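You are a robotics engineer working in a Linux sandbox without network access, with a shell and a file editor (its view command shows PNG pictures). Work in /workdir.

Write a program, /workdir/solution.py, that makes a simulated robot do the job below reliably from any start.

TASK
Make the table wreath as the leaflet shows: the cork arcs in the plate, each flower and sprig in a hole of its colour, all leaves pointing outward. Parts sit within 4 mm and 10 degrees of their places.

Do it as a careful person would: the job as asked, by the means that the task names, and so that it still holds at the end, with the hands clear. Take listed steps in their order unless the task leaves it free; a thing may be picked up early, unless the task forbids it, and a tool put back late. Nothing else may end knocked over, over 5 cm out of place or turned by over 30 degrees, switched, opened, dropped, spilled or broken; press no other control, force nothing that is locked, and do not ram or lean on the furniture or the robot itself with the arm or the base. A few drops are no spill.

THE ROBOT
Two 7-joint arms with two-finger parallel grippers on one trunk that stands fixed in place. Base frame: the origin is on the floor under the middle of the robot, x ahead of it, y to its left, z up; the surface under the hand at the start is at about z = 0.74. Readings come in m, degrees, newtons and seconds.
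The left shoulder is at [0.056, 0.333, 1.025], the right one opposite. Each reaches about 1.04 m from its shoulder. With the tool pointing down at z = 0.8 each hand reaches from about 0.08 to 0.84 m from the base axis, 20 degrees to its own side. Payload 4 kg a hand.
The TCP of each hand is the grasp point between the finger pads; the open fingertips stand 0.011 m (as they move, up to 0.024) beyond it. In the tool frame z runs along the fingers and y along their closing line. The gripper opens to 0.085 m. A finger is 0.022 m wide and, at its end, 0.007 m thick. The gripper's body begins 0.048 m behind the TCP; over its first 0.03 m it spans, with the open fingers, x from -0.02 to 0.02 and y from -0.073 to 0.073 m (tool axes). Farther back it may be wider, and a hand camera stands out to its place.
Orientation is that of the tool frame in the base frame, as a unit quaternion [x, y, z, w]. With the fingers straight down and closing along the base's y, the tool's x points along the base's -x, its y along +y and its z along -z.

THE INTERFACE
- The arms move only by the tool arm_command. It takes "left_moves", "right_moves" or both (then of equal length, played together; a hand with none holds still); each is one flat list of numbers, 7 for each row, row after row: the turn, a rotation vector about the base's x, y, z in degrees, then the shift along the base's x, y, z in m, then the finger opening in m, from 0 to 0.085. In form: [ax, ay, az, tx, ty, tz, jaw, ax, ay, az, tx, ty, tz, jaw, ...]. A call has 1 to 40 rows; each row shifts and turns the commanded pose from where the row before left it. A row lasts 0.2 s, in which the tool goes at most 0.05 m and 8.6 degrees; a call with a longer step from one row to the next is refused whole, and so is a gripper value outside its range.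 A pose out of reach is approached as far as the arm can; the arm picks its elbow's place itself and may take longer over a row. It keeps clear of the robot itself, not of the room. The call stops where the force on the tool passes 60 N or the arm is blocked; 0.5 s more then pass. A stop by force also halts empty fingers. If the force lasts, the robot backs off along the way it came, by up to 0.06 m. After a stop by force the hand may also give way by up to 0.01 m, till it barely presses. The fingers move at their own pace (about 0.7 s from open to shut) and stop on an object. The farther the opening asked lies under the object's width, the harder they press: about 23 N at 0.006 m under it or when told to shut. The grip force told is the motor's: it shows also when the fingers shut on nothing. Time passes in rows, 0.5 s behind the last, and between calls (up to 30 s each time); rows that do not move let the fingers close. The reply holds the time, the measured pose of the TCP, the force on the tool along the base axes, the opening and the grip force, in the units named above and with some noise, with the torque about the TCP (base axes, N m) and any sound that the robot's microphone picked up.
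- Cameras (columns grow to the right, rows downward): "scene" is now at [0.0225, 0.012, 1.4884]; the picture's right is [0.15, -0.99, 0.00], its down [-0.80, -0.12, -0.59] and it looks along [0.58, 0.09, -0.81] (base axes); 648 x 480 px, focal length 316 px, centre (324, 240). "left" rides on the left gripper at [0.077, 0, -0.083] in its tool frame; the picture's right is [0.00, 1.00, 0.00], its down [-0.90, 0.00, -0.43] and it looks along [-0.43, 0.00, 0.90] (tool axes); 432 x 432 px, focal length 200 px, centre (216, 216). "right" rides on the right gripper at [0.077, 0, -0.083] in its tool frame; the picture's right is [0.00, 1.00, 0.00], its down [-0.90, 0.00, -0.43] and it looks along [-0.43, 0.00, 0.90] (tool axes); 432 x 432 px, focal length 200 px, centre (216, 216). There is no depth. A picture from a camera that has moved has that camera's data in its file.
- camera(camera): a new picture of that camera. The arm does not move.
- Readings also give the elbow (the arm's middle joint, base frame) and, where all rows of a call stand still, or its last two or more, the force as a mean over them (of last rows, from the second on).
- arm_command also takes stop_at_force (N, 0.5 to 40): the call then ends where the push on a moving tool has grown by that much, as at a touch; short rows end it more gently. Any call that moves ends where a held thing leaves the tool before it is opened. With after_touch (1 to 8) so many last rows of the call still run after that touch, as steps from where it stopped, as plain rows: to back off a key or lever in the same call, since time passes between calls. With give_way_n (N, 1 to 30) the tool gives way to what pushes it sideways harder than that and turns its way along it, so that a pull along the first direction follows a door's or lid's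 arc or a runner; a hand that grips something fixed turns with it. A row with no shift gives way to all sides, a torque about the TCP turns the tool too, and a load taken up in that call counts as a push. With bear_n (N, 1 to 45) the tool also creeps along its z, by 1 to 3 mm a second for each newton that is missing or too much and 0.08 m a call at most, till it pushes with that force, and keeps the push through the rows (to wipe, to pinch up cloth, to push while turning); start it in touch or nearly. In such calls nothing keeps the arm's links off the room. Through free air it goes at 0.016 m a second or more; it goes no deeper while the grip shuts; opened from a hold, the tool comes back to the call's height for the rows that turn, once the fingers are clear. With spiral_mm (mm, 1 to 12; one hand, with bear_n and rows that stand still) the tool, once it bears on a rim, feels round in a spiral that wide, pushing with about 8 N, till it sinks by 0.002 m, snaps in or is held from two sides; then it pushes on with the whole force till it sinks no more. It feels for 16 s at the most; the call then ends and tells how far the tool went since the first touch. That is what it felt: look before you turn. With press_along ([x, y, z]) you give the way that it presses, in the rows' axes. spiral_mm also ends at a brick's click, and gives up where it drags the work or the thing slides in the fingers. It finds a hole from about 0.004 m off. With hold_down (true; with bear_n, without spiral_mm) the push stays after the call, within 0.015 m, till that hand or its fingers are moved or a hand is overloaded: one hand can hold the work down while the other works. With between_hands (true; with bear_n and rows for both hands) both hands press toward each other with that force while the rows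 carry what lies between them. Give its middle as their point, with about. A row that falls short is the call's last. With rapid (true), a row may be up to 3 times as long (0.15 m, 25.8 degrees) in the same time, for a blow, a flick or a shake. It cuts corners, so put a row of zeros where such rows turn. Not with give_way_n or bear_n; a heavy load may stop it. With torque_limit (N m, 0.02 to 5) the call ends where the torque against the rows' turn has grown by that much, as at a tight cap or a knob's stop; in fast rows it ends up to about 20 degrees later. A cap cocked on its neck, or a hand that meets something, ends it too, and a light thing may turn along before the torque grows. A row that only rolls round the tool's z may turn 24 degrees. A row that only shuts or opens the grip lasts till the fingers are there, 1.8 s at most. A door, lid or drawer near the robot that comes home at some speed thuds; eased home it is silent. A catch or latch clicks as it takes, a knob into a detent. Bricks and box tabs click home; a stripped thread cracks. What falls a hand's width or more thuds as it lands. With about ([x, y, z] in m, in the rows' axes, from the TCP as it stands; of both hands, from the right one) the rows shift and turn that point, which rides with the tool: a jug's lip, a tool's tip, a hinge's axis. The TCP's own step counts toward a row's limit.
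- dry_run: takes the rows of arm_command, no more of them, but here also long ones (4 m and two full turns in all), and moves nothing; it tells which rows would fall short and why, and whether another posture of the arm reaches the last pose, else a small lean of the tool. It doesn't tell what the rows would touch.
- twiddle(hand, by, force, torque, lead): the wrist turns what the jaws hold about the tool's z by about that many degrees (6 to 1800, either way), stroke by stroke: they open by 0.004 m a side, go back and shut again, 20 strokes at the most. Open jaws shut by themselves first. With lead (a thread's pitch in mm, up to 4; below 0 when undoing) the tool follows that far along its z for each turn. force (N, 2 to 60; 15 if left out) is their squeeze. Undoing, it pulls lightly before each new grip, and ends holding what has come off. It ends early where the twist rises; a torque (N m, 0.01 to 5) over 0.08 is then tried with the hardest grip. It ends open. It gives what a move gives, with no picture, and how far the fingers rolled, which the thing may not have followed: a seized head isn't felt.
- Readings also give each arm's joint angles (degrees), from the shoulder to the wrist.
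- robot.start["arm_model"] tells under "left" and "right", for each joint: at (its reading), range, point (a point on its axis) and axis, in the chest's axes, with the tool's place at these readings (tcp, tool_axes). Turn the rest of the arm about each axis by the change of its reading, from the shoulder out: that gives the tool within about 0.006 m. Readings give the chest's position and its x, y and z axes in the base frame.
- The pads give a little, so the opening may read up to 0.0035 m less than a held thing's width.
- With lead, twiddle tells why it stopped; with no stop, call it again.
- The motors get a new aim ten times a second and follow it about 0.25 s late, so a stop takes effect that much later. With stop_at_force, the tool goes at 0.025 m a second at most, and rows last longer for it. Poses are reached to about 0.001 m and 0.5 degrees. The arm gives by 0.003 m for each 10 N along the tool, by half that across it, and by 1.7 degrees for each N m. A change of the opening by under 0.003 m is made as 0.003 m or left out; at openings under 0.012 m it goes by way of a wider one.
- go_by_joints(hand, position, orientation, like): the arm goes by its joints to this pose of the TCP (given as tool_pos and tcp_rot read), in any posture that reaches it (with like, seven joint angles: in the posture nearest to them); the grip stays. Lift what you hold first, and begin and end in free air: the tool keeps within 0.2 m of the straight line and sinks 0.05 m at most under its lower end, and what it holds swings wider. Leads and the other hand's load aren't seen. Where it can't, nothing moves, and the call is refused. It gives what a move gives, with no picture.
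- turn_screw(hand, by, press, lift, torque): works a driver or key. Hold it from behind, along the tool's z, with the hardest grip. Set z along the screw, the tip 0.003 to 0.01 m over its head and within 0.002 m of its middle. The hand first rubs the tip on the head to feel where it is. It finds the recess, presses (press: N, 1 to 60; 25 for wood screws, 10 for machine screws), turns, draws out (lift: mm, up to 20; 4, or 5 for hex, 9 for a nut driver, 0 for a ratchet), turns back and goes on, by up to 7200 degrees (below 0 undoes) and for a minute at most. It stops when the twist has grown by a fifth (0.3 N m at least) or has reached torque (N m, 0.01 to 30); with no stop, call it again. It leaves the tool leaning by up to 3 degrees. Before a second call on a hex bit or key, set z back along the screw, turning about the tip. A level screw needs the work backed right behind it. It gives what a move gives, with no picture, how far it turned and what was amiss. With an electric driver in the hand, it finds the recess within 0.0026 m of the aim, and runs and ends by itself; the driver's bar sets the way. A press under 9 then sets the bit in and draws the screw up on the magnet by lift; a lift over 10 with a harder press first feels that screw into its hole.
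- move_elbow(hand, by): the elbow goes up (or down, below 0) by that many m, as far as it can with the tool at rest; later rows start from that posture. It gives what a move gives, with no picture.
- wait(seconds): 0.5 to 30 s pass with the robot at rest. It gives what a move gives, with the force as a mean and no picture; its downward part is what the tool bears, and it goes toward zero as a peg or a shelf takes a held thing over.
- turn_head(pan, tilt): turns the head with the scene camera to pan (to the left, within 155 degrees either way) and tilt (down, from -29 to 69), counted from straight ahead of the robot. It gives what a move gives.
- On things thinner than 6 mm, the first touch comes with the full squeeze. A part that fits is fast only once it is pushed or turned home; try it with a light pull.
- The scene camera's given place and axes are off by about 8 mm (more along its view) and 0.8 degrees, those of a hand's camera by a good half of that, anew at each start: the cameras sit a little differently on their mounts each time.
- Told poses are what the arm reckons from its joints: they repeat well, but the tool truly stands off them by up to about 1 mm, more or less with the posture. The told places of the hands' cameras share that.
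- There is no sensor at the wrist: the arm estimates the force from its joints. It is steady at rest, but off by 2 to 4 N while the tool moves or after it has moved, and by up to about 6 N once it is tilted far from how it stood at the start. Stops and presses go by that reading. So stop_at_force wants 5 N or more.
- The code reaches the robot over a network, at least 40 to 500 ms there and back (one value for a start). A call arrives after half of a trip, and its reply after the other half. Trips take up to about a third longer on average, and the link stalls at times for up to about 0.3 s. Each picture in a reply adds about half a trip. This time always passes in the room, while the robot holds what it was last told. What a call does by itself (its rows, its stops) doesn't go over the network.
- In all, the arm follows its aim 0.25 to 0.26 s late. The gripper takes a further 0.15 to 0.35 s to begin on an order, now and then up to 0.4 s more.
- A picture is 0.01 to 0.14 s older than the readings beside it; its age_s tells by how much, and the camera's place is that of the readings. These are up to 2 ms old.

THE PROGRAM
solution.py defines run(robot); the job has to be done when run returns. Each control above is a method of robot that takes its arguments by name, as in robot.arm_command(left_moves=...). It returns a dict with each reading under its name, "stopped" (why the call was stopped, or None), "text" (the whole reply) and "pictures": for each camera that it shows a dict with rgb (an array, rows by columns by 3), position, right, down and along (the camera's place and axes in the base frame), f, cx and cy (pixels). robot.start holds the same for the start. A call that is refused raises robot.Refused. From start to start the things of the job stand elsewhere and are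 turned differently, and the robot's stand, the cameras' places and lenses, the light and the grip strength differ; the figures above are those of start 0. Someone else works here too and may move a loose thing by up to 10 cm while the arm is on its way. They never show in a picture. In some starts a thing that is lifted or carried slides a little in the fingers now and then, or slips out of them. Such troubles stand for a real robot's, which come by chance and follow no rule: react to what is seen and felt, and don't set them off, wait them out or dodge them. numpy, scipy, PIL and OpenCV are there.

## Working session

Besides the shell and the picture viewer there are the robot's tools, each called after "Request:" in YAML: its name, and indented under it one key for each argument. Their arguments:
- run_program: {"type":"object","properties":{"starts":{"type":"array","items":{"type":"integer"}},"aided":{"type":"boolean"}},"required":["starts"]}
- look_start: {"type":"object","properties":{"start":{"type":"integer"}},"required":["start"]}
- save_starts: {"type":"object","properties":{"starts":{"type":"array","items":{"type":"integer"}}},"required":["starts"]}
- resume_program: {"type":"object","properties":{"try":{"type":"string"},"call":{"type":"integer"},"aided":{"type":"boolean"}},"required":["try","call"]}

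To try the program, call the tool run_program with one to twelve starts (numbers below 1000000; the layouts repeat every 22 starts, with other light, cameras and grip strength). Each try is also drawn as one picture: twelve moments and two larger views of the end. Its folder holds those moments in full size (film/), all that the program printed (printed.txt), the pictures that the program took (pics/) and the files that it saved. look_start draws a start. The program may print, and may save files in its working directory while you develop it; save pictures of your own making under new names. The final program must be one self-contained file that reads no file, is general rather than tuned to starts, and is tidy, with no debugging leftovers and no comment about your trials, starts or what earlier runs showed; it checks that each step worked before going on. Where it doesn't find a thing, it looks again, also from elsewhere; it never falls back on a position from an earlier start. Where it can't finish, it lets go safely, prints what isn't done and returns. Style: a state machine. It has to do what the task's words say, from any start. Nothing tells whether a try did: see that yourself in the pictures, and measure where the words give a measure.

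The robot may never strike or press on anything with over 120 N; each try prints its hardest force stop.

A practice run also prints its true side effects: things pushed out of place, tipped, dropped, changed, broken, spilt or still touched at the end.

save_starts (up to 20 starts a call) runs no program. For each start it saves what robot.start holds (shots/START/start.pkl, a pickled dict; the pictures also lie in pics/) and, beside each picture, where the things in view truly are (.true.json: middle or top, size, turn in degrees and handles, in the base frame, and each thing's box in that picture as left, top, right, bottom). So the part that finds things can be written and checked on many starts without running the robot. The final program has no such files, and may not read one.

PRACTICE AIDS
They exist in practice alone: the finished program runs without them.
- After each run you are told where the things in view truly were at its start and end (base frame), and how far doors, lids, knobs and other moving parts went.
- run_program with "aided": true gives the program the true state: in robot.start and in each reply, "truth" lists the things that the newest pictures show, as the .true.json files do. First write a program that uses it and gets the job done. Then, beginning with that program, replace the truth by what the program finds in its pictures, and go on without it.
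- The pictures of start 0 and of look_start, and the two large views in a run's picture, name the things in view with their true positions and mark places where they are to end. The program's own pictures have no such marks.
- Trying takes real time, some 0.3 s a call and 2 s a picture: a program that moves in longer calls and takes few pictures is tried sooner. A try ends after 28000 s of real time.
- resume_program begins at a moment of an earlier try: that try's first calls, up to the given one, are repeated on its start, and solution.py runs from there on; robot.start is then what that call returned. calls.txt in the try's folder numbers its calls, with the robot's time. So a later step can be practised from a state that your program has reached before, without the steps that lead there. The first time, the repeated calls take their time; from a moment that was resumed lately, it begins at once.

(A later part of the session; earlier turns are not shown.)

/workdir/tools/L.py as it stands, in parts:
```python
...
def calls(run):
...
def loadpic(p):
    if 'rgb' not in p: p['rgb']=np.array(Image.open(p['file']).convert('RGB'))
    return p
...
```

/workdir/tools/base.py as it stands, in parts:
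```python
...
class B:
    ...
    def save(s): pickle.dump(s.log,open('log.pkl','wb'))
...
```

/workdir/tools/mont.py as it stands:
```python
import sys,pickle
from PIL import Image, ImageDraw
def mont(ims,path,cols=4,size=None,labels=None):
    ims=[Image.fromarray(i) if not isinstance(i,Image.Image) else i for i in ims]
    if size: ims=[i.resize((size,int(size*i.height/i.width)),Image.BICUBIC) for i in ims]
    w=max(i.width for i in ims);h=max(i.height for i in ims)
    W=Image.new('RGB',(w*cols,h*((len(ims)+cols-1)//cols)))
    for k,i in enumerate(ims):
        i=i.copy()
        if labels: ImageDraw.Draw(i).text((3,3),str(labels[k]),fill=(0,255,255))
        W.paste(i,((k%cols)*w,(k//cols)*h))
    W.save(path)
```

```bash
cd /workdir; cat src/z_job.py | head -300
```

```text
# ---------------------------------------------------------------- the job

# Where each hand looks in a survey: x, y outward from the plate, and the view's azimuth (outward) and elevation.
SURVEY = ((0.70, 0.12, 0, 60), (0.76, 0.36, 30, 58), (0.56, 0.45, 60, 66), (0.52, 0.24, 110, 66),
          (0.36, 0.38, 150, 72), (0.48, 0.26, 200, 66), (0.34, 0.08, 240, 72))
WREATH_VIEWS = ((220, 68), (140, 72), (60, 66), (-30, 52), (-90, 28))
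MOST_SETBACKS = 60


def fit_held_arc(view, tool, guess):
    """A held arc's pose in the tool frame from its rings, or None."""
    arc = tool @ guess
    rings = measure_rings(view, arc)
    if len(rings) < 3:
        near = [found for found in find_arcs(view, arc[2, 3]) if same_arc(found, arc)]
        rings = measure_rings(view, near[0]) if near else {}
    if len(rings) < 3:
        return None
    pixels = view.project(np.array(list(rings.values())))[0]
    spread = np.array([5 * MM, 1 * MM, 2 * MM, 0.01, 0.08, 0.04])

    def slid(x):
        return pose((x * spread)[:3], Rotation.from_rotvec((x * spread)[3:]).as_matrix()) @ guess

    def residuals(x):
        return np.append((view.project(apply(tool @ slid(x), HOLES[list(rings)]))[0] - pixels) / 0.25, x)

    return slid(least_squares(residuals, np.zeros(6)).x)


class Job:
    """The state machine.  Each state is a method that does one step, checks it and returns the next state."""

    def __init__(self, robot):
        self.rig, self.bench = Rig(robot), Bench()
        self.pilot = Pilot(self.bench)
        self.planner = Planner(self.rig, self.bench, self.pilot)
        self.hands = list(self.rig.hands.values())
        self.held, self.slot, self.own_view = None, None, None
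        self.surveys, self.setbacks, self.tries_with_held = 0, 0, 0
        self.survey_due, self.wreath_measured = True, False
        self.reviewed, self.adjustments, self.awry = set(), {}, []
        self.trouble_spots = []

    def run(self):
        state = self.choose
        while state:
            print(state.__name__)  # DEV
            try:
                state = state()
            except (Setback, self.rig.robot.Refused, np.linalg.LinAlgError) as setback:
                print(f"{state.__name__}: {setback}")
                self.setbacks += 1
                state = None if state == self.finish else self.recover if self.setbacks < MOST_SETBACKS else self.finish
        self.report()

    # ---- helpers

    def take_turn(self, hand):
        self.pilot.rest(hand.other)
        return hand

    def hold(self, held):
        self.held = held
        for hand in self.hands:
            hand.load = np.zeros((0, 4))
        if held:
            held.hand.load = moved_balls(held.pose, held.kind.balls if held.kind else arc_balls())

    @staticmethod
    def grips(hand, grasp):
        return hand.jaw == 0 and max(0.6 * grasp.width, 1.2 * MM) - 1.5 * MM * (grasp.family == "stem") \
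            < hand.opening < grasp.width + 5 * MM

    def check_hold(self):
        if not self.grips(self.held.hand, self.held.grasp):
            raise Setback("the thing has left the fingers")

    def troubles_at(self, place):
        return sum(length((place - spot)[:2]) < 0.035 for spot in self.trouble_spots)

    def least_gap(self, place):
        """The room that the fingers must have there: less each time that taking a thing has failed."""
        return MM * (0.5 - 1.5 * min(self.troubles_at(place) - 1, 4))

    def wait_over(self, move):
        self.take_turn(move.hand).grip(move.grasp.wide)
        self.pilot.travel(move.hand, move.posture)
        return self.pilot.look(move.hand)

    def close_on(self, move, target):
        """Brings the open fingers round a thing and shuts them; draws back where that goes wrong."""
        hand, grasp = move.hand, move.grasp
        if hand.line(drawn_back(target, 0.035), step=0.025) and hand.line(target, step=5 * MM, stop_at_force=9):
            hand.settle(target, 0.6 * MM)
            hand.grip(0)
            print("  gripped", grasp.family, hand.opening, np.round(difference(hand.tool, target)[0] / MM, 1))  # DEV
            if self.grips(hand, grasp):
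                return
            hand.grip(max(grasp.wide, hand.opening + 6 * MM))
        self.planner.failed.append(target)
        self.pilot.rise(hand, 0.035)
        raise Setback(f"the fingers did not get round the {grasp.family}")

    def let_go(self, spare=8 * MM, back=0.03):
        hand = self.held.hand
        hand.grip(hand.opening + spare)
        self.hold(None)
        self.pilot.rise(hand, back)

    @staticmethod
    def press_down(hand, target, beyond):
        """Lowers the hand gently to the target and a little beyond; tells how far over it something bore it."""
        hand.line(shifted(target, -beyond * Z), step=2 * MM, stop_at_force=6)
        return hand.tool[2, 3] - target[2, 3]

    def views_of_wreath(self, hands, angles):
        views = []
        for hand in hands:
            self.take_turn(hand)
            views += [self.pilot.look_along(hand, self.bench.plate[:3, 3], 0.24, elevation, hand.side * azimuth)
                      for azimuth, elevation in angles]
        for view in views:
            view.blank(self.bench.leaflet)
        return views

    def spot_from_afar(self):
        """Roughly where the plate is, by the head's camera, which looks round if need be."""
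        pan, tilt = self.rig.readings["head pan, tilt"]
        for aside in (0, 25, -25):
            if aside:
                self.rig.readings = self.rig.robot.turn_head(pan=pan + aside, tilt=tilt)
            view = self.rig.look("scene")
            plate = spot_plate([view])
            if plate is not None:
                return view, plate
        raise Setback("no plate in sight")

    def find_plate_again(self, hand):
        """Locates the plate afresh with a free hand, after it has not been where it was."""
        self.take_turn(hand)
        self.pilot.rest(hand)
        plate = self.spot_from_afar()[1]
        self.bench.locate_plate(self.pilot.look_round(hand, plate, 0.25, 70, 3))

    # ---- states

    def choose(self):
        """Picks the next step in the leaflet's order."""
        bench = self.bench
        if self.survey_due:
            return self.survey
        if len(bench.seated_arcs) < 4:
            return self.fetch_arc
        if not self.wreath_measured:
            return self.measure_wreath
        for kind in KINDS:
            if bench.free_holes(kind):
                return self.fetch_part
            if kind not in self.reviewed and kind is not ROSE:
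                return self.review
        return self.finish

    def survey(self):
        """Looks over the whole table, each time from somewhat other places."""
        bench, pilot, first = self.bench, self.pilot, not self.rig.sightings
        for hand in self.hands:
            pilot.rest(hand)
        scene, plate = self.spot_from_afar()
        if first and (leaflet := find_leaflet([scene], plate)) is not None:
            bench.leaflet = leaflet_balls(leaflet)
        shift = 0.04 * heading(137.5 * self.surveys) * min(self.surveys, 1)
        self.surveys += 1
        views = []
        for hand in self.hands:
            self.take_turn(hand)
            views += [pilot.look_along(hand, shift + (x, plate[1] + hand.side * y, TABLE), 0.35, elevation,
                                       hand.side * azimuth) for x, y, azimuth, elevation in SURVEY]
        if first:
            self.rig.calibrate(views, TABLE + ARC_HEIGHT)
        if (leaflet := find_leaflet(views, plate)) is not None:
            bench.leaflet = leaflet_balls(leaflet)
        for view in views:
            view.blank(bench.leaflet)
        bench.racks = find_racks(views) or bench.racks
        bench.locate_plate(views)
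        bench.loose_arcs = bench.locate_arcs(views) if len(bench.seated_arcs) < 4 else []
        bench.draw_relief()
        bench.loose_parts = []
        bench.locate_parts(views, np.array([np.mean(SEARCH_X), bench.plate[1, 3], TABLE]), (0.4, 0.59))
        print("  survey", bench.plate[:2, 3], bearing(bench.plate[:3, 0]), len(bench.loose_arcs), len(bench.racks), [sum(p.kind is k for p in bench.loose_parts) for k in KINDS])  # DEV
        self.survey_due = False
        return self.choose

    def fetch_arc(self):
        bench, planner = self.bench, self.planner
        if not bench.loose_arcs:
            self.survey_due = True
            raise Setback("no loose arc is known")
        far_first = sorted(range(4), key=lambda slot: -apply(bench.slot(slot), ARC_MIDDLE)[0])
        slots = [slot for slot in far_first[:2 if len(bench.seated_arcs) < 2 else 4] if slot not in bench.seated_arcs]
        arc, self.slot, move = planner.arc_move(bench.loose_arcs, slots, MM * (0.5 - min(self.setbacks, 5)))
        hand = self.take_turn(move.hand)
        bench.locate_plate([self.pilot.look_along(hand, bench.plate[:3, 3], 0.2, 80, hand.side * azimuth)
                            for azimuth in (60, 150)])
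        view = self.wait_over(move)
        bench.loose_arcs = [other for other in bench.loose_arcs if other is not arc]
        seen = refit_arc([view], arc)
        if seen is None or not same_arc(seen, arc, 6 * MM):
            self.survey_due = True
            raise Setback("the arc is not where it was")
        self.survey_due = True
        self.close_on(move, seen @ move.grasp.tool)
        self.survey_due, self.tries_with_held = False, 0
        self.hold(Held(hand, None, move.grasp, inverse(hand.tool) @ seen))
        bench.draw_relief()
        self.pilot.rise(hand)
        self.check_hold()
        return self.seat_arc

    def seat_arc(self):
        bench, held, hand = self.bench, self.held, self.take_turn(self.held.hand)
        self.pilot.go(hand, [shifted(bench.slot(self.slot) @ inverse(held.pose), 0.076 * Z)])
        self.check_hold()
        hand.line(shifted(bench.slot(self.slot) @ inverse(held.pose), 0.045 * Z))
        view = self.pilot.look(hand)
        in_hand = fit_held_arc(view, hand.tool, held.pose)
        if in_hand is None:
            raise Setback("the held arc's rings don't show")
        self.hold(held._replace(pose=in_hand))
        view.block(apply(hand.tool, hand.load[:, None, :3] + 0.016 * CORNERS).reshape(-1, 3))
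        middle = fit_plate_middle([view], bench.plate[:3, 3])
        print("  arc in hand", np.round(difference(held.pose, in_hand)[0] / MM, 1), difference(held.pose, in_hand)[1].round(1), "plate", None if middle is None else ((middle - bench.plate[:3, 3]) / MM).round(1))  # DEV
        if (middle is None and not self.tries_with_held) or (
                middle is not None and length((middle - bench.plate[:3, 3])[:2]) > 2.5 * MM):
            self.pilot.rise(hand)
            self.find_plate_again(hand.other)
            raise Setback("the plate was not where it had been")
        for nudge in MM * np.array([0 * X, Y, -Y, X, -X]):
            target = bench.slot(self.slot) @ pose(nudge) @ inverse(in_hand)
            hand.settle(shifted(target, 0.012 * Z))
            over = self.press_down(hand, target, 2 * MM)
            print("  arc over", round(over / MM, 1), self.rig.readings["stopped"])  # DEV
            if over < 2 * MM:
                break
            hand.line(shifted(target, 0.014 * Z))
            if (in_hand := fit_held_arc(self.pilot.look(hand), hand.tool, in_hand)) is None:
                raise Setback("the arc has slid in the fingers")
        else:
            raise Setback("the arc does not go into its place")
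        self.let_go()
        return self.check_arc

    def check_arc(self):
        bench, slot = self.bench, self.bench.slot(self.slot)
        hand = min(self.hands, key=lambda one: length(one.tool[:3, 3] - slot[:3, 3]))
        hand.grip(OPEN)
        self.survey_due = True
        arc = refit_arc([self.pilot.look(hand)], slot)
        print("  arc seated", None if arc is None else (apply(inverse(slot) @ arc, HOLES[[0, 3]]) - HOLES[[0, 3]])[:, :2].ravel().round(4) / MM)  # DEV
        if arc is None or length(apply(arc, HOLES) - apply(slot, HOLES)).max() > 3 * MM:
            raise Setback("the arc does not sit in its place")
        self.survey_due = False
        bench.seated_arcs[self.slot] = arc
        bench.draw_relief()
        return self.choose

    def measure_wreath(self):
        """Measures the holes with both hands, which also ties the hands' calibrations together."""
        bench = self.bench
        views = self.views_of_wreath(self.hands, WREATH_VIEWS)
        self.rig.calibrate(views, CORK_TOP)
        bench.locate_plate(views)
        arcs = {slot: refit_arc(views, arc) for slot, arc in bench.seated_arcs.items()}
        bench.seated_arcs = {slot: arc for slot, arc in arcs.items() if arc is not None}
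        print("  wreath", bench.plate[:2, 3], bearing(bench.plate[:3, 0]), [(hand.joint_offsets.round(2), (self.rig.mounts[hand.name][:3, 3] / MM).round(1)) for hand in self.hands])  # DEV
        if len(bench.seated_arcs) < 4:
            self.survey_due = True
            raise Setback("an arc is not in its place")
        bench.draw_relief()
        self.wreath_measured = True
        return self.choose

    def fetch_part(self):
        bench, kind = self.bench, next(kind for kind in KINDS if self.bench.free_holes(kind))
        known = [part for part in bench.loose_parts if part.kind is kind]
        if not known:
            self.survey_due = True
            raise Setback(f"no loose {kind.name} is known")
        wanted = min(known, key=lambda part: self.troubles_at(part.middle) + length(part.middle - bench.plate[:3, 3]))
        looks = 2 + min(self.troubles_at(wanted.middle), 1)
        self.trouble_spots.append(wanted.middle)
        views = self.pilot.look_round(self.take_turn(self.planner.hand_for(wanted.middle)), wanted.centre, 0.16, 55, looks)
        bench.locate_parts(views, wanted.middle, (0.05, 0.05))
        near = [part for part in bench.loose_parts if part.kind is kind and length(part.middle - wanted.middle) < 0.05]
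        if not near:
            raise Setback(f"the {kind.name} is not where it was")
        part = min(near, key=lambda part: length(part.middle - wanted.middle))
        move = self.planner.part_move(part, self.least_gap(wanted.middle))
```

```bash
cd /workdir; cat src/z_job.py | tail -n +301; cat exp/rec.py; cat tools/L.py
```

```text
        last = Silhouette(self.wait_over(move), kind, part.middle)
        seen = Fitter([last] + silhouettes_of(views, kind, part.middle), bench).refine(part.pose)
        fit = Fitter([last], bench).judge(seen)
        print("  part", kind.name, part.middle.round(4), round(part.tilt), np.round(fit[1:], 2), np.round(difference(part.pose, seen)[0] / MM, 1), difference(part.pose, seen)[1].round(1))  # DEV
        if fit.missed > 0.25 or fit.seen < 0.3 or length(Part(kind, seen).balls - part.balls).max() > 7 * MM:
            raise Setback(f"the {kind.name} does not lie as it seemed to")
        self.close_on(move, seen @ move.grasp.tool)
        bench.loose_parts = [other for other in bench.loose_parts if other is not part]
        self.hold(Held(move.hand, kind, move.grasp, inverse(move.hand.tool) @ seen))
        self.tries_with_held = 0
        self.pilot.rise(move.hand)
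        self.check_hold()
        self.trouble_spots = [spot for spot in self.trouble_spots if length(spot - wanted.middle) > 0.02]
        return self.carry

    def carry(self):
        """Decides what to do with the thing in the hand."""
        self.check_hold()
        self.tries_with_held += 1
        if self.tries_with_held > 8:
            return self.put_down
        if not self.held.kind:
            return self.seat_arc
        return self.inspect if self.planner.planting(self.held) else self.hand_over

    def refit_held(self, sights):
        """Fits the held part anew to views, each given with the holding tool's pose at the time."""
        held = self.held
        middle = apply(held.pose, held.kind.middle)
        fitter = Fitter([Silhouette(view, held.kind, middle, tool) for view, tool in sights])
        fit = fitter.best(slipped_poses(held.kind, held.pose, (tip_reach(held.grasp.width) - 6 * MM) * Z), 3)
        print("  held", np.round(fit[1:], 2), np.round(difference(held.pose, fit.pose)[0] / MM, 1), difference(held.pose, fit.pose)[1].round(1), [np.round(Fitter([s]).judge(fit.pose)[2:], 2) for s in fitter.silhouettes])  # DEV
        if fit.missed > 0.18 or fit.seen < 0.2:
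            raise Setback(f"the held {held.kind.name} does not show clearly")
        self.hold(held._replace(pose=fit.pose))

    def hand_over(self):
        giver, kind = self.take_turn(self.held.hand), self.held.kind
        posture, spun, move = self.planner.handover(self.held)
        self.hold(self.held._replace(pose=spun))
        taker = move.hand
        self.pilot.travel(giver, posture)
        self.check_hold()
        taker.grip(move.grasp.wide)
        self.pilot.travel(taker, move.posture)
        self.refit_held([(self.rig.look(hand.name), giver.tool) for hand in (giver, taker)])
        if length(moved_balls(spun, kind.balls) - giver.load).max() > 7 * MM:
            return self.carry
        part = giver.tool @ self.held.pose
        self.close_on(move, part @ move.grasp.tool)
        giver.grip(giver.opening + 0.011)
        self.hold(Held(taker, kind, move.grasp, inverse(taker.tool) @ part))
        giver.line(drawn_back(giver.aim, 0.04), drawn_back(giver.aim, 0.1), step=0.02)
        return self.carry

    def inspect(self):
        """Has the other hand look at the stem from two sides, to know how the part sits in the fingers."""
        held, station = self.held, self.planner.station
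        hand, watcher = held.hand, held.hand.other
        seat = self.planner.planting(held)[1]
        yaws = np.arange(-180, 180, 15)
        stands = [pose(station - held.kind.middle, turn(Z, yaw) @ seat[:3, :3]) @ inverse(held.pose) for yaw in yaws]
        if length(hand.tool[:3, 3] - station) > 0.1:
            self.take_turn(hand)
        self.pilot.aim_camera(watcher, station - 0.02 * Z, 0.19 + 0.02 * (self.tries_with_held % 3 == 0), 8,
                              lambda azimuth: abs(wrap(azimuth + watcher.side * 95)) / 15)
        first = yaws[self.pilot.go(hand, stands, np.abs(np.abs(yaws) - 90) / 25)]
        sights = [(self.rig.look(watcher.name), hand.tool)]
        self.pilot.go(hand, stands, np.abs(yaws) / 40 + np.maximum(70 - np.abs(wrap(yaws - first, 180)), 0) / 4)
        self.check_hold()
        self.own_view = self.rig.look(hand.name)
        self.refit_held(sights + [(self.rig.look(watcher.name), hand.tool), (self.own_view, hand.tool)])
        return self.plant if self.planner.planting(self.held) else self.carry

    def slide_since(self, earlier, view):
        return picture_shift(earlier, view, apply(self.held.hand.tool, self.held.hand.load[:, :3]))

    def plant(self):
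        bench, held, hand = self.bench, self.held, self.take_turn(self.held.hand)
        hole, seat = self.planner.planting(held)
        target = seat @ inverse(held.pose)
        self.pilot.go(hand, [shifted(target, (HOVER + HOLE_DEPTH) * Z)])
        self.check_hold()
        view = self.rig.look(hand.name)
        if self.slide_since(self.own_view, view) > 1.0 * MM:
            raise Setback(f"the {held.kind.name} has slid in the fingers")
        offsets = bench.ring_offsets([view])
        near = [offset for other, offset in offsets.items() if length(bench.mouth(other) - bench.mouth(hole)) < 0.08]
        print("  rings", hole, {k: (v[:2] / MM).round(1).tolist() for k, v in offsets.items()})  # DEV
        offset = offsets.get(hole, np.median(near, 0) if near else None)
        if offset is None or length(offset) > 3.5 * MM:
            before = bench.mouth(hole)
            self.find_plate_again(hand.other)
            if length(bench.mouth(hole) - before) > 2 * MM:
                raise Setback("the plate was not where it had been")
            self.take_turn(hand)
            self.pilot.go(hand, [shifted(target, (HOVER + HOLE_DEPTH) * Z)])
            offset = bench.mouth(hole) - before
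        target = shifted(target, offset)
        hand.settle(shifted(target, (HOLE_DEPTH + 4 * MM) * Z))
        over = self.press_down(hand, target, 1.5 * MM)
        slide = self.slide_since(view, self.rig.look(hand.name))
        print("  over", round(over / MM, 1), self.rig.readings["stopped"], "slide", round(slide / MM, 1), "lateral", (difference(hand.tool, target)[0] / MM).round(1))  # DEV
        self.check_hold()
        if over > 4 * MM or slide > 3.5 * MM:
            raise Setback(f"the {held.kind.name} did not go into its hole")
        self.let_go()
        bench.planted[hole] = Part(held.kind, shifted(seat, offset))
        self.slot = hole
        return self.check_planted

    def examine(self, views, hole):
        """Fits the part that should be in the hole; tells whether it is there and how far it is off its place."""
        bench, kind = self.bench, self.bench.planted[hole].kind
        seat = bench.seat(hole)
        silhouettes = silhouettes_of(views, kind, apply(seat, kind.middle))
        if not silhouettes:
            return False, 0.0, 0.0
        guesses = [seat @ pose(axes=turn(Z, yaw)) for yaw in range(0, 360, 10 if kind.leafy else 360)]
        fit = Fitter(silhouettes, bench).best(guesses, 1)
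        part = Part(kind, fit.pose if kind.leafy else shifted(seat, apply(fit.pose, kind.middle) - apply(seat, kind.middle)))
        off = part.middle - apply(seat, kind.middle)
        twist = wrap(bearing(part.pose[:3, 0]) - bearing(seat[:3, 0]))
        print("  examine", hole, kind.name, np.round(fit[1:], 2), (off / MM).round(1), round(twist, 1), round(part.tilt, 1))  # DEV
        there = fit.seen > 0.35 and fit.missed < 0.25 and length(off) < 0.012
        if there and len(silhouettes) > 1:
            bench.planted[hole] = part
        return there, length(off), abs(twist)

    def check_planted(self):
        hole, mouth = self.slot, self.bench.mouth(self.slot)
        hand = min(self.hands, key=lambda one: length(one.tool[:3, 3] - mouth))
        hand.grip(OPEN)
        there, off, _ = self.examine([self.pilot.look(hand)], hole)
        if not there or off > 5 * MM:
            there = self.examine(self.pilot.look_round(hand, mouth, 0.17, 62), hole)[0]
        if not there:
            self.survey_due = True
            raise Setback(f"the {self.bench.planted.pop(hole).kind.name} does not stand in its hole")
        return self.choose

    def review(self):
        """Looks at all that is planted, and lists what is missing or sits awry."""
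        bench = self.bench
        views = self.views_of_wreath(self.hands, ((60, 68), (150, 72), (230, 68)))
        bench.locate_plate(views)
        final = not any(bench.free_holes(kind) for kind in KINDS)
        self.awry = []
        for hole in list(bench.planted):
            there, off, twist = self.examine(views, hole)
            if not there:
                self.survey_due = True
                del bench.planted[hole]
            elif off > 3.2 * MM or twist > (6.5 if final else 4.5):
                self.awry.append(hole)
        if any(self.adjustments.get(hole, 0) < 2 for hole in self.awry):
            return self.adjust
        if not self.survey_due:
            self.reviewed.add(BUTTERCUP if final else SPRIG)
        return self.choose

    def adjust(self):
        """Turns and presses home each part that sits awry."""
        for hole in [hole for hole in self.awry if self.adjustments.get(hole, 0) < 2]:
            self.adjustments[hole] = self.adjustments.get(hole, 0) + 1
            part, move = self.bench.planted[hole], self.planner.adjusting_move(hole)
            hand = move.hand
            self.wait_over(move)
            self.close_on(move, move.target)
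            target = self.bench.seat(hole) @ move.grasp.tool
            hand.settle(shifted(target, max(hand.tool[2, 3] - target[2, 3], 1.5 * MM) * Z))
            self.press_down(hand, target, 1.5 * MM)
            hand.grip(hand.opening + 8 * MM)
            self.pilot.rise(hand, 0.03)
            self.bench.planted[hole] = Part(part.kind, self.bench.seat(hole))
        return self.choose

    def put_down(self):
        """Lays the held thing on the freest spot of the table beside the plate."""
        bench, hand = self.bench, self.take_turn(self.held.hand)
        spots = [bench.plate[:3, 3] + (dx, side * dy, TABLE - CORK_TOP)
                 for dx in (0, 0.05, 0.1) for dy in (0.18, 0.2) for side in (-1, 1)]
        targets, costs = [], []
        for spot, yaw in itertools.product(spots, range(0, 360, 45)):
            T = pose(spot, turn(Z, yaw) @ DOWN @ turn(Y, 0 if self.held.kind else -self.held.grasp.lean))
            load = moved_balls(T, hand.load)
            T = shifted(T, (FLIGHT + 5 * MM - min(headroom(T, hand.boxes), (load[:, 2] - load[:, 3]).min() - TABLE)) * Z)
            gaps = cKDTree(bench.obstacles(spot)[:, :2]).query(load[:, :2])[0] - load[:, 3]
            targets.append(T)
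            costs.append(200 * max(0.03 - gaps.min(), 0))
        self.pilot.go(hand, targets, np.array(costs))
        self.press_down(hand, shifted(hand.tool, -(FLIGHT + 4 * MM) * Z), 0.0)
        self.let_go(0.014)
        self.survey_due = True
        return self.choose

    def recover(self):
        """Gets the hands clear after a setback, and goes on with what is still held."""
        if self.held and not self.grips(self.held.hand, self.held.grasp):
            self.held.hand.grip(self.held.grasp.wide)
            self.hold(None)
            self.survey_due = True
        for hand in self.hands:
            self.pilot.rise(hand)
        return self.carry if self.held else self.choose

    def finish(self):
        if self.held:
            self.put_down()
        for hand in self.hands:
            self.pilot.rise(hand)
            self.pilot.rest(hand)

    def report(self):
        bench = self.bench
        missing = {"arc": 4 - len(bench.seated_arcs)}
        for kind in KINDS:
            missing[kind.name] = 4 * HOLE_COLOURS.count(kind.hole) - sum(p.kind is kind for p in bench.planted.values())
        undone = [f"{count} {name}(s) not in place" for name, count in missing.items() if count]
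        undone += [f"{len(self.awry)} part(s) awry"] if self.awry else []
        print("Not done: " + ", ".join(undone) if undone else "The wreath is made.")


def run(robot):
    Job(robot).run()

# ---- dev only
import pickle as _pk, time as _tm
np.set_printoptions(precision=4,suppress=True,linewidth=170)
_LIMIT=10**9
class _Rec:
    def __init__(s,r):
        s._r=r; s.Refused=r.Refused; s.start=r.start; s._f=open('calls.pkl','wb'); s.n=0; s.t=0; s._put('start',{},r.start); s.truth=r.start.get('truth'); s.t0=_tm.time()
    def _put(s,name,kw,o):
        if isinstance(o,dict):
            o=dict(o); s.t=o.get('t',s.t)
            if 'pictures' in o: o['pictures']={c:{k:v for k,v in p.items() if k!='rgb'} for c,p in o['pictures'].items()}
        _pk.dump((name,kw,o),s._f); s._f.flush()
    def __getattr__(s,name):
        def call(**kw):
            s.n+=1
            try: o=getattr(s._r,name)(**kw)
            except s.Refused as e: s._put(name,kw,str(e)); print('  REFUSED',name,str(e)[:150]); raise
            s._put(name,kw,o)
            if s.n>=_LIMIT: raise KeyError('call limit')
            if o.get('stopped') and 'stop_at_force' not in kw: print('  STOPPED',name,o['stopped'])
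            return o
        return call
_run=run; _print=print
def run(robot):
    import traceback
    r=_Rec(robot); f=open('log.txt','w'); loud=[]
    def p(*a):
        _print('[%d t%.0f r%.0f]'%(r.n,r.t,_tm.time()-r.t0),*a,file=f,flush=True)
        if isinstance(a[0],str) and not a[0].startswith(' ') and (': ' in a[0] or 'wreath is' in a[0]): loud.append('[%d] %s'%(r.n,a[0][:90]))
    globals()['print']=p
    try: _run(r)
    except Exception: f.write(traceback.format_exc()); loud.append(traceback.format_exc()[-600:])
    finally: p('END'); _print(' | '.join(loud[:8]+(['...%d...'%len(loud)]+loud[-2:] if len(loud)>8 else [])),'real %.0f'%(_tm.time()-r.t0))
import glob,sys,pickle,numpy as np
sys.path.insert(0,'/workdir/tools')
for _f in sorted(glob.glob('/workdir/src/[a-z]_*.py')):
    exec(compile(open(_f).read(),_f,'exec'),globals())
from mont import mont
np.set_printoptions(precision=4,suppress=True,linewidth=170)
def start(s): return pickle.load(open(f'/workdir/shots/{s}/start.pkl','rb'))
def log(run): return pickle.load(open(glob.glob(f'/workdir/runs/{run}*/log.pkl')[0],'rb'))
class FakeRobot:
    def __init__(s,S): s.start=S
def replay(rig,entry):
    tag,cam,o,rd=entry[:4]; rig.readings=rd; return rig.view_of(cam,o['pictures'][cam])
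from PIL import Image
def calls(run):
    d=glob.glob(f'/workdir/runs/{run}')[0]; out=[]
    with open(d+'/calls.pkl','rb') as f:
        while True:
            try: out.append(pickle.load(f))
            except EOFError: break
    import os,re
    pics=sorted(glob.glob(d+'/pics/*.png'),key=lambda p:int(os.path.basename(p).split('_')[0])); k=0
    for c in ('scene','left','right'):
        if c in out[0][2].get('pictures',{}): out[0][2]['pictures'][c]['rgb']=np.array(Image.open(f'{d}/pics/000_{c}.png').convert('RGB'))
    pics=[p for p in pics if not os.path.basename(p).startswith('000_')]
    for n,kw,o in out[1:]:
        if isinstance(o,dict):
            for c,p in o.get('pictures',{}).items():
                p['file']=pics[k]; k+=1
    return out
def loadpic(p):
    if 'rgb' not in p: p['rgb']=np.array(Image.open(p['file']).convert('RGB'))
    return p
def views_of(C,rig,upto=10**9,first=0):
    out=[]
    for i,(n,kw,o) in enumerate(C[:upto]):
        if not isinstance(o,dict): continue
        if 'left_tool_pos' in o: rig.readings=o
        if n=='camera' and i>=first: v=rig.view_of(kw['camera'],loadpic(o['pictures'][kw['camera']])); v.n=i; v.truth=o.get('truth'); out.append(v)
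    return out
def truth_of(C):
    T={}
    for n,kw,o in C:
        if isinstance(o,dict):
            for t in o.get('truth') or []: T[(t['name'],tuple(t['centre']))]=t
    return list(T.values())
def draw(view,parts,near,half=0.06,size=240,carrier=np.eye(4)):
    c,d=view.project(apply(carrier,near)); r=half*view.f/d; k=size/2/r
    im=cv2.warpAffine(view.rgb.clip(0,255).astype(np.uint8),np.array([[k,0,size/2-k*c[0]],[0,k,size/2-k*c[1]]]),(size,size),flags=cv2.INTER_CUBIC)
    for p in parts:
        b=moved_balls(carrier,p.balls); px,dd=view.project(b[:,:3])
        for grp,col in ((p.kind.green,(0,255,255)),(~p.kind.green,(255,0,255))):
            m=np.zeros((size,size),np.uint8)
            for u,z,rr in zip(px[grp],dd[grp],b[grp,3]): cv2.circle(m,tuple(np.round(((u-c)*k+size/2)*16).astype(int).tolist()),int(rr*view.f/z*k*16),1,-1,shift=4)
            cv2.drawContours(im,cv2.findContours(m,cv2.RETR_EXTERNAL,cv2.CHAIN_APPROX_NONE)[0],-1,col,1)
    return im
import os
if os.path.exists('/workdir/tmp/a.png'): os.remove('/workdir/tmp/a.png')
def masks(view,near,half=0.05,size=130):
    c,d=view.project(near); r=half*view.f/d; k=size/2/r; M=np.array([[k,0,size/2-k*c[0]],[0,k,size/2-k*c[1]]])
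    im=cv2.warpAffine(view.rgb.clip(0,255).astype(np.uint8),M,(size,size),flags=cv2.INTER_CUBIC); o=im//3
    o[cv2.warpAffine(view.blocked,M,(size,size))>0]=(0,0,90)
    for n,col in (('white',(220,220,255)),('pink',(255,0,128)),('yellow',(255,255,0)),('green',(0,255,0))): o[cv2.warpAffine(view.scores[n],M,(size,size))>0]=col
    return [im,o]
```

Request:
run_program:
  starts: [0]
  aided: true

```text
start 0: the program ran to its end; ended at 488 s after 330 calls; force stops 0; side effects: wr arc is still touched; picture: runs/010_start0/film.png
truly, at the start (base frame, m): wreath plate middle [0.475, 0.125, 0.748], turned -90.0 degrees; cork arc middle [0.352, 0.307, 0.752], turned 3.0 degrees; cork arc middle [0.534, 0.328, 0.752], turned 5.0 degrees; cork arc middle [0.367, -0.073, 0.752], turned -1.0 degrees; cork arc middle [0.572, -0.075, 0.752], turned 174.0 degrees; paper rose middle [0.35, 0.57, 0.765], turned -159.0 degrees; paper buttercup middle [0.294, 0.186, 0.765], turned -125.0 degrees; paper buttercup middle [0.666, 0.192, 0.765], turned -14.0 degrees; paper rose middle [0.624, 0.588, 0.765], turned 127.0 degrees; paper buttercup middle [0.673, 0.422, 0.765], turned -81.0 degrees; paper rose middle [0.448, 0.566, 0.765], turned 152.0 degrees; paper rose middle [0.748, 0.498, 0.765], turned -18.0 degrees; paper buttercup middle [0.402, 0.362, 0.758], turned 173.0 degrees; leaf sprig middle [0.307, -0.179, 0.762], turned 43.0 degrees; leaf sprig middle [0.308, 0.058, 0.761], turned 62.0 degrees; leaf sprig middle [0.43, -0.171, 0.768], turned 90.0 degrees
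truly, at the end (base frame, m): wreath plate middle [0.475, 0.125, 0.748], turned -90.0 degrees; cork arc middle [0.352, 0.307, 0.752], turned 3.0 degrees; cork arc middle [0.535, 0.187, 0.76], turned -45.0 degrees; cork arc middle [0.413, 0.069, 0.768], turned 135.0 degrees; cork arc middle [0.535, 0.064, 0.76], turned -136.0 degrees; paper buttercup middle [0.294, 0.186, 0.765], turned -125.0 degrees; paper buttercup middle [0.666, 0.192, 0.765], turned -14.0 degrees; paper rose middle [0.624, 0.588, 0.765], turned 127.0 degrees; paper rose middle [0.448, 0.566, 0.765], turned 152.0 degrees; paper buttercup middle [0.402, 0.362, 0.758], turned 173.0 degrees; leaf sprig middle [0.307, -0.179, 0.762], turned 43.0 degrees; leaf sprig middle [0.308, 0.058, 0.761], turned 62.0 degrees; leaf sprig middle [0.43, -0.171, 0.768], turned 90.0 degrees; leaf sprig middle [0.539, -0.297, 0.755], turned -142.0 degrees; leaf sprig middle [0.505, -0.17, 0.768], turned 90.0 degrees; leaf sprig middle [0.806, -0.244, 0.761], turned 112.0 degrees
[57] seat_arc: the plate was not where it had been | [95] seat_arc: the plate was not where it had been | [136] seat_arc: the plate was not where it had been | [172] seat_arc: the arc does not go into its place | [207] seat_arc: the arc does not go into its place | [242] seat_arc: the arc does not go into its place | [271] seat_arc: the arc does not go into its place | [307] seat_arc: the arc does not go into its place | ...9... | [307] seat_arc: the arc does not go into its place | Z), step=2 * MM, stop_at_force=6)
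    ~~~~~~~~~^^^^^^^^^^^^^^^^^^^^^^^^^^^^^^^^^^^^^^^^^^^^^^^^^^^^^^^^^^^^
  File "solution.py", line 618, in line
    free = self.play(self.rows(waypoints, step), **options)
  File "solution.py", line 611, in play
    self.rig.readings = self.rig.robot.arm_command(**{self.name + "_moves": moves}, **options)
                        ~~~~~~~~~~~~~~~~~~~~~~~~~~^^^^^^^^^^^^^^^^^^^^^^^^^^^^^^^^^^^^^^^^^^^^
  File "solution.py", line 2138, in call
    if s.n>=_LIMIT: raise KeyError('call limit')
                    ^^^^^^^^^^^^^^^^^^^^^^^^^^^^
KeyError: 'call limit'
 real 323
```

```bash
cd /workdir; cut -c1-200 runs/010_start0/log.txt | grep -v '  fit ' | head -120
```

```text
[0 t0 r0] choose
[0 t0 r0] survey
[32 t62 r51]   survey [0.4747 0.1246] 0.0 4 2 [7, 4, 4]
[32 t62 r51] choose
[32 t62 r51] fetch_arc
[32 t62 r54]   arc plan [np.float64(0.3), np.float64(1.0), np.float64(0.6), np.float64(0.6)]
[44 t114 r70]   gripped arc 0.0431 [-0.3  0.2 -0.2]
[45 t116 r71] seat_arc
[48 t119 r74]   arc in hand [1.  1.  0.4] [-0.2  0.  -0.2] plate None
[57 t141 r89] seat_arc: the plate was not where it had been
[57 t141 r89] recover
[57 t141 r89] carry
[57 t141 r89] seat_arc
[61 t152 r95]   arc in hand [ 0.2  0.1 -0. ] [-0.1  0.1 -0.1] plate None
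[66 t158 r98]   arc over -1.1 stopped in row 8 (left hand): the force on the tool changed by as much as was asked; the commanded pose now lies on the row's line, as far along as the tool got
[68 t161 r99] check_arc
[70 t162 r100]   arc seated [ 0.4 -0.8  0.  -0.8]
[70 t162 r100] choose
[70 t162 r100] fetch_arc
[70 t162 r102]   arc plan [np.float64(1.1), np.float64(0.7), np.float64(0.6)]
[82 t189 r113]   gripped arc 0.0431 [ 0.5  0.1 -0.4]
[83 t191 r114] seat_arc
[86 t196 r118]   arc in hand [0.5 0.8 1. ] [-0.1 -0.2  0.4] plate None
[95 t223 r134] seat_arc: the plate was not where it had been
[95 t223 r134] recover
[95 t223 r134] carry
[95 t223 r134] seat_arc
[99 t232 r140]   arc in hand [ 0.1 -0.1 -0. ] [-0.1 -0.  -0.1] plate None
[104 t238 r143]   arc over 0.2 None
[106 t241 r145] check_arc
[108 t243 r146]   arc seated [-0.4  1.7  0.2  1.7]
[108 t243 r146] choose
[108 t243 r146] fetch_arc
[108 t243 r148]   arc plan [np.float64(1.4), np.float64(0.5)]
[123 t274 r160]   gripped arc 0.0431 [-0.3 -0.6 -0.6]
[124 t276 r161] seat_arc
[127 t284 r166]   arc in hand [1.3 1.8 0.3] [-0.1  0.1  0.8] plate None
[136 t306 r180] seat_arc: the plate was not where it had been
[136 t306 r180] recover
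[136 t306 r180] carry
[136 t306 r180] seat_arc
[140 t318 r188]   arc in hand [-0.1  0.4  0.6] [-0.1 -0.1  0.1] plate None
[145 t324 r191]   arc over 7.0 stopped in row 6 (left hand): the force on the tool changed by as much as was asked; the commanded pose now lies on the row's line, as far along as the tool got
[152 t330 r196]   arc over 6.2 stopped in row 7 (left hand): the force on the tool changed by as much as was asked; the commanded pose now lies on the row's line, as far along as the tool got
[159 t336 r200]   arc over 6.7 stopped in row 6 (left hand): the force on the tool changed by as much as was asked; the commanded pose now lies on the row's line, as far along as the tool got
[165 t341 r204]   arc over 5.9 stopped in row 5 (left hand): the force on the tool changed by as much as was asked; the commanded pose now lies on the row's line, as far along as the tool got
[170 t346 r207]   arc over 7.2 stopped in row 5 (left hand): the force on the tool changed by as much as was asked; the commanded pose now lies on the row's line, as far along as the tool got
[172 t346 r208] seat_arc: the arc does not go into its place
[172 t346 r208] recover
[173 t348 r209] carry
[173 t348 r209] seat_arc
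[176 t350 r211]   arc in hand [ 0.3  0.4 -0.3] [ 0.  -2.4  0.1] plate None
[181 t356 r214]   arc over 6.6 stopped in row 6 (left hand): the force on the tool changed by as much as was asked; the commanded pose now lies on the row's line, as far along as the tool got
[185 t359 r216]   arc over 6.8 stopped in row 6 (left hand): the force on the tool changed by as much as was asked; the commanded pose now lies on the row's line, as far along as the tool got
[192 t365 r221]   arc over 6.9 stopped in row 5 (left hand): the force on the tool changed by as much as was asked; the commanded pose now lies on the row's line, as far along as the tool got
[199 t372 r225]   arc over 5.3 stopped in row 8 (left hand): the force on the tool changed by as much as was asked; the commanded pose now lies on the row's line, as far along as the tool got
[205 t377 r229]   arc over 7.6 stopped in row 5 (left hand): the force on the tool changed by as much as was asked; the commanded pose now lies on the row's line, as far along as the tool got
[207 t378 r230] seat_arc: the arc does not go into its place
[207 t378 r230] recover
[208 t379 r231] carry
[208 t379 r231] seat_arc
[211 t381 r233]   arc in hand [ 1.1 -0.3 -0.3] [ 0.1 -3.4  0.2] plate None
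[216 t386 r236]   arc over 6.9 stopped in row 5 (left hand): the force on the tool changed by as much as was asked; the commanded pose now lies on the row's line, as far along as the tool got
[223 t392 r240]   arc over 7.2 stopped in row 5 (left hand): the force on the tool changed by as much as was asked; the commanded pose now lies on the row's line, as far along as the tool got
[228 t397 r243]   arc over 6.6 stopped in row 6 (left hand): the force on the tool changed by as much as was asked; the commanded pose now lies on the row's line, as far along as the tool got
[235 t403 r248]   arc over 6.8 stopped in row 6 (left hand): the force on the tool changed by as much as was asked; the commanded pose now lies on the row's line, as far along as the tool got
[240 t408 r252]   arc over 6.7 stopped in row 6 (left hand): the force on the tool changed by as much as was asked; the commanded pose now lies on the row's line, as far along as the tool got
[242 t408 r253] seat_arc: the arc does not go into its place
[242 t408 r253] recover
[243 t410 r254] carry
[243 t410 r254] seat_arc
[246 t413 r257]   arc in hand [-0.   0.1 -0.1] [ 0.1 -3.2  0.1] plate None
[249 t417 r259]   arc over 5.9 stopped in row 7 (left hand): the force on the tool changed by as much as was asked; the commanded pose now lies on the row's line, as far along as the tool got
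[254 t422 r264]   arc over 6.1 stopped in row 6 (left hand): the force on the tool changed by as much as was asked; the commanded pose now lies on the row's line, as far along as the tool got
[259 t426 r267]   arc over 7.2 stopped in row 5 (left hand): the force on the tool changed by as much as was asked; the commanded pose now lies on the row's line, as far along as the tool got
[263 t429 r270]   arc over 6.3 stopped in row 5 (left hand): the force on the tool changed by as much as was asked; the commanded pose now lies on the row's line, as far along as the tool got
[269 t434 r275]   arc over 7.1 stopped in row 6 (left hand): the force on the tool changed by as much as was asked; the commanded pose now lies on the row's line, as far along as the tool got
[271 t435 r276] seat_arc: the arc does not go into its place
[271 t435 r276] recover
[272 t437 r278] carry
[272 t437 r278] seat_arc
[275 t439 r280]   arc in hand [ 0.5 -0.3  0.3] [ 0.  -4.  -0.1] plate None
[280 t444 r284]   arc over 6.9 stopped in row 5 (left hand): the force on the tool changed by as much as was asked; the commanded pose now lies on the row's line, as far along as the tool got
[287 t450 r290]   arc over 7.2 stopped in row 5 (left hand): the force on the tool changed by as much as was asked; the commanded pose now lies on the row's line, as far along as the tool got
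[294 t456 r295]   arc over 7.0 stopped in row 5 (left hand): the force on the tool changed by as much as was asked; the commanded pose now lies on the row's line, as far along as the tool got
[300 t461 r299]   arc over 7.0 stopped in row 6 (left hand): the force on the tool changed by as much as was asked; the commanded pose now lies on the row's line, as far along as the tool got
[305 t466 r303]   arc over 6.7 stopped in row 5 (left hand): the force on the tool changed by as much as was asked; the commanded pose now lies on the row's line, as far along as the tool got
[307 t467 r304] seat_arc: the arc does not go into its place
[307 t467 r304] recover
[308 t469 r306] carry
[308 t469 r306] seat_arc
[311 t470 r308]   arc in hand [ 1.3  0.2 -0.2] [ 0.  -2.9  0. ] plate None
[316 t476 r311]   arc over 7.6 stopped in row 6 (left hand): the force on the tool changed by as much as was asked; the commanded pose now lies on the row's line, as far along as the tool got
[323 t482 r317]   arc over 5.1 stopped in row 7 (left hand): the force on the tool changed by as much as was asked; the commanded pose now lies on the row's line, as far along as the tool got
Traceback (most recent call last):
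  File "solution.py", line 2150, in run
    try: _run(r)
         ~~~~^^^
  File "solution.py", line 2118, in run
    Job(robot).run()
    ~~~~~~~~~~~~~~^^
  File "solution.py", line 1644, in run
    state = state()
  File "solution.py", line 1836, in seat_arc
    over = self.press_down(hand, target, 2 * MM)
  File "solution.py", line 1708, in press_down
    hand.line(shifted(target, -beyond * Z), step=2 * MM, stop_at_force=6)
    ~~~~~~~~~^^^^^^^^^^^^^^^^^^^^^^^^^^^^^^^^^^^^^^^^^^^^^^^^^^^^^^^^^^^^
  File "solution.py", line 618, in line
    free = self.play(self.rows(waypoints, step), **options)
  File "solution.py", line 611, in play
    self.rig.readings = self.rig.robot.arm_command(**{self.name + "_moves": moves}, **options)
                        ~~~~~~~~~~~~~~~~~~~~~~~~~~^^^^^^^^^^^^^^^^^^^^^^^^^^^^^^^^^^^^^^^^^^^^
  File "solution.py", line 2138, in call
    if s.n>=_LIMIT: raise KeyError('call limit')
                    ^^^^^^^^^^^^^^^^^^^^^^^^^^^^
KeyError: 'call limit'
[330 t488 r323] END
```

View /workdir/runs/010_start0/film.png

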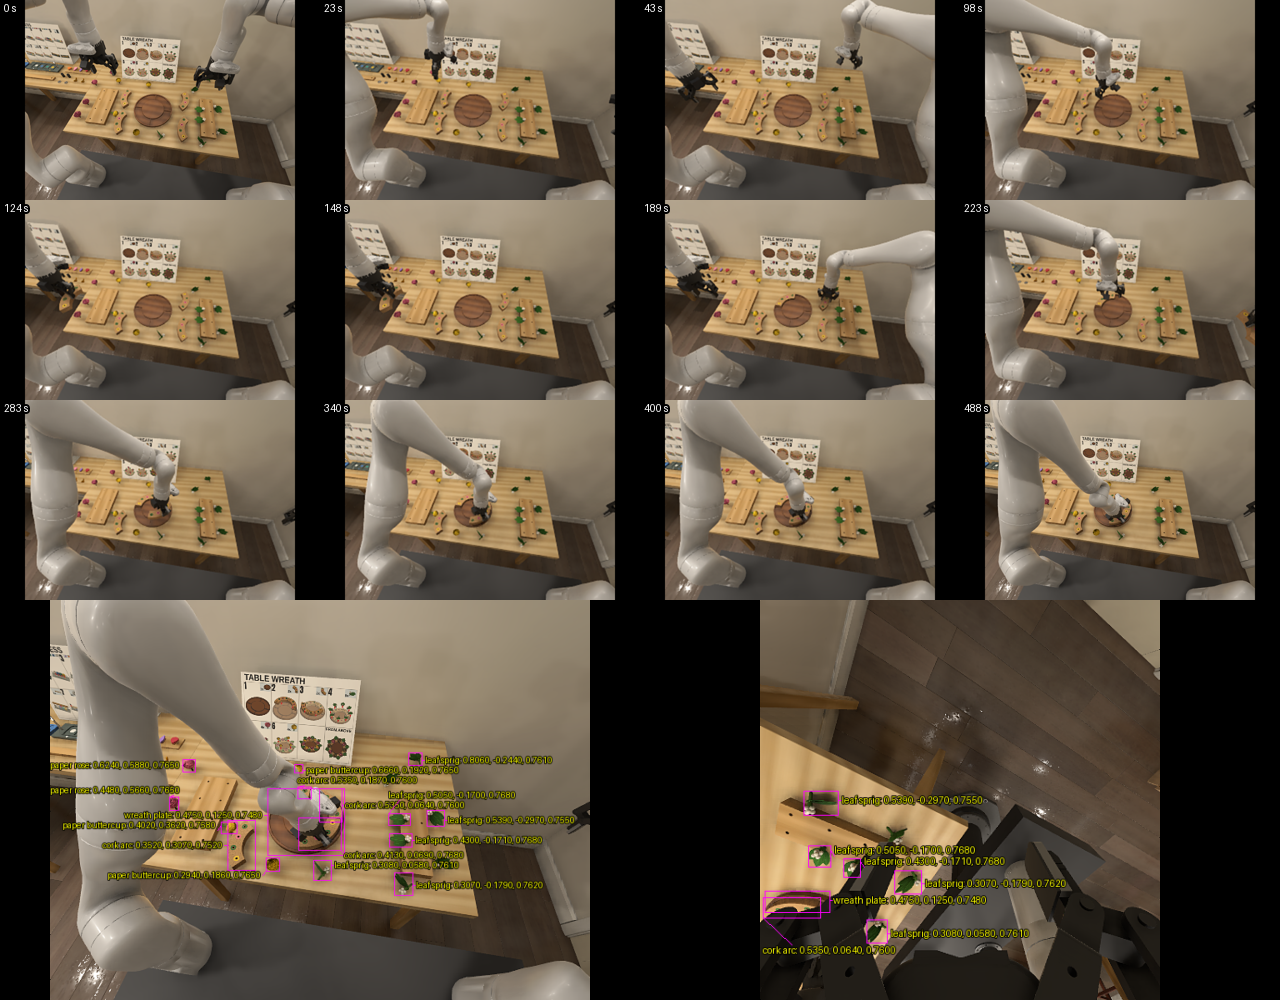

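```bash
cd /workdir; sed -n 40,48p runs/010_start0/calls.txt | cut -c1-200; cat > tmp/t1.py <<'E'
import sys; sys.path.insert(0,'tools')
from L import *
C=calls('010_start0')
for i in (48,70,86,108,127,140,147):
    n,kw,o=C[i]
    print(i,n,kw if n=='camera' else '', [(t['name'][:5],t['centre'],t.get('turn') or t.get('yaw') or [k for k in t]) for t in (o.get('truth') or []) if 'cork' in t['name'] or 'plate' in t['name']])
ims=[loadpic(list(C[i][2]['pictures'].values())[0])['rgb'] for i in (48,70,86,108,127,140)]
Image.fromarray(np.vstack([np.hstack(ims[:3]),np.hstack(ims[3:])])).save('tmp/a.png')
E
python3 tmp/t1.py
```

```text
40 107.4 s camera
41 108.7 s arm_command
42 110.9 s arm_command
43 111.7 s arm_command
44 113.5 s arm_command
45 115.5 s arm_command
46 118.4 s go_by_joints
47 119.2 s arm_command
48 119.3 s camera
48 camera {'camera': 'left'} [('wreat', [0.475, 0.125, 0.748], -90.0), ('cork ', [0.352, 0.307, 0.752], 3.0), ('cork ', [0.534, 0.184, 0.805], -45.0), ('cork ', [0.367, -0.073, 0.752], -1.0), ('cork ', [0.572, -0.075, 0.752], 174.0)]
70 camera {'camera': 'left'} [('wreat', [0.475, 0.125, 0.748], -90.0), ('cork ', [0.352, 0.307, 0.752], 3.0), ('cork ', [0.535, 0.186, 0.76], -45.0), ('cork ', [0.367, -0.073, 0.752], -1.0), ('cork ', [0.572, -0.075, 0.752], 174.0)]
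86 camera {'camera': 'right'} [('wreat', [0.475, 0.125, 0.748], -90.0), ('cork ', [0.352, 0.307, 0.752], 3.0), ('cork ', [0.535, 0.186, 0.76], -45.0), ('cork ', [0.367, -0.073, 0.752], -1.0), ('cork ', [0.537, 0.068, 0.806], -133.0)]
108 camera {'camera': 'right'} [('wreat', [0.475, 0.125, 0.748], -90.0), ('cork ', [0.352, 0.307, 0.752], 3.0), ('cork ', [0.535, 0.186, 0.76], -45.0), ('cork ', [0.367, -0.073, 0.752], -1.0), ('cork ', [0.535, 0.064, 0.76], -136.0)]
127 camera {'camera': 'left'} [('wreat', [0.475, 0.125, 0.748], -90.0), ('cork ', [0.352, 0.307, 0.752], 3.0), ('cork ', [0.535, 0.186, 0.76], -45.0), ('cork ', [0.411, 0.068, 0.805], 132.0), ('cork ', [0.535, 0.064, 0.76], -136.0)]
140 camera {'camera': 'left'} [('wreat', [0.475, 0.125, 0.748], -90.0), ('cork ', [0.352, 0.307, 0.752], 3.0), ('cork ', [0.535, 0.186, 0.76], -45.0), ('cork ', [0.414, 0.068, 0.805], 135.0), ('cork ', [0.535, 0.064, 0.76], -136.0)]
147 camera {'camera': 'left'} [('wreat', [0.475, 0.125, 0.748], -90.0), ('cork ', [0.352, 0.307, 0.752], 3.0), ('cork ', [0.535, 0.186, 0.76], -45.0), ('cork ', [0.415, 0.068, 0.775], 135.0), ('cork ', [0.535, 0.064, 0.76], -136.0)]
```

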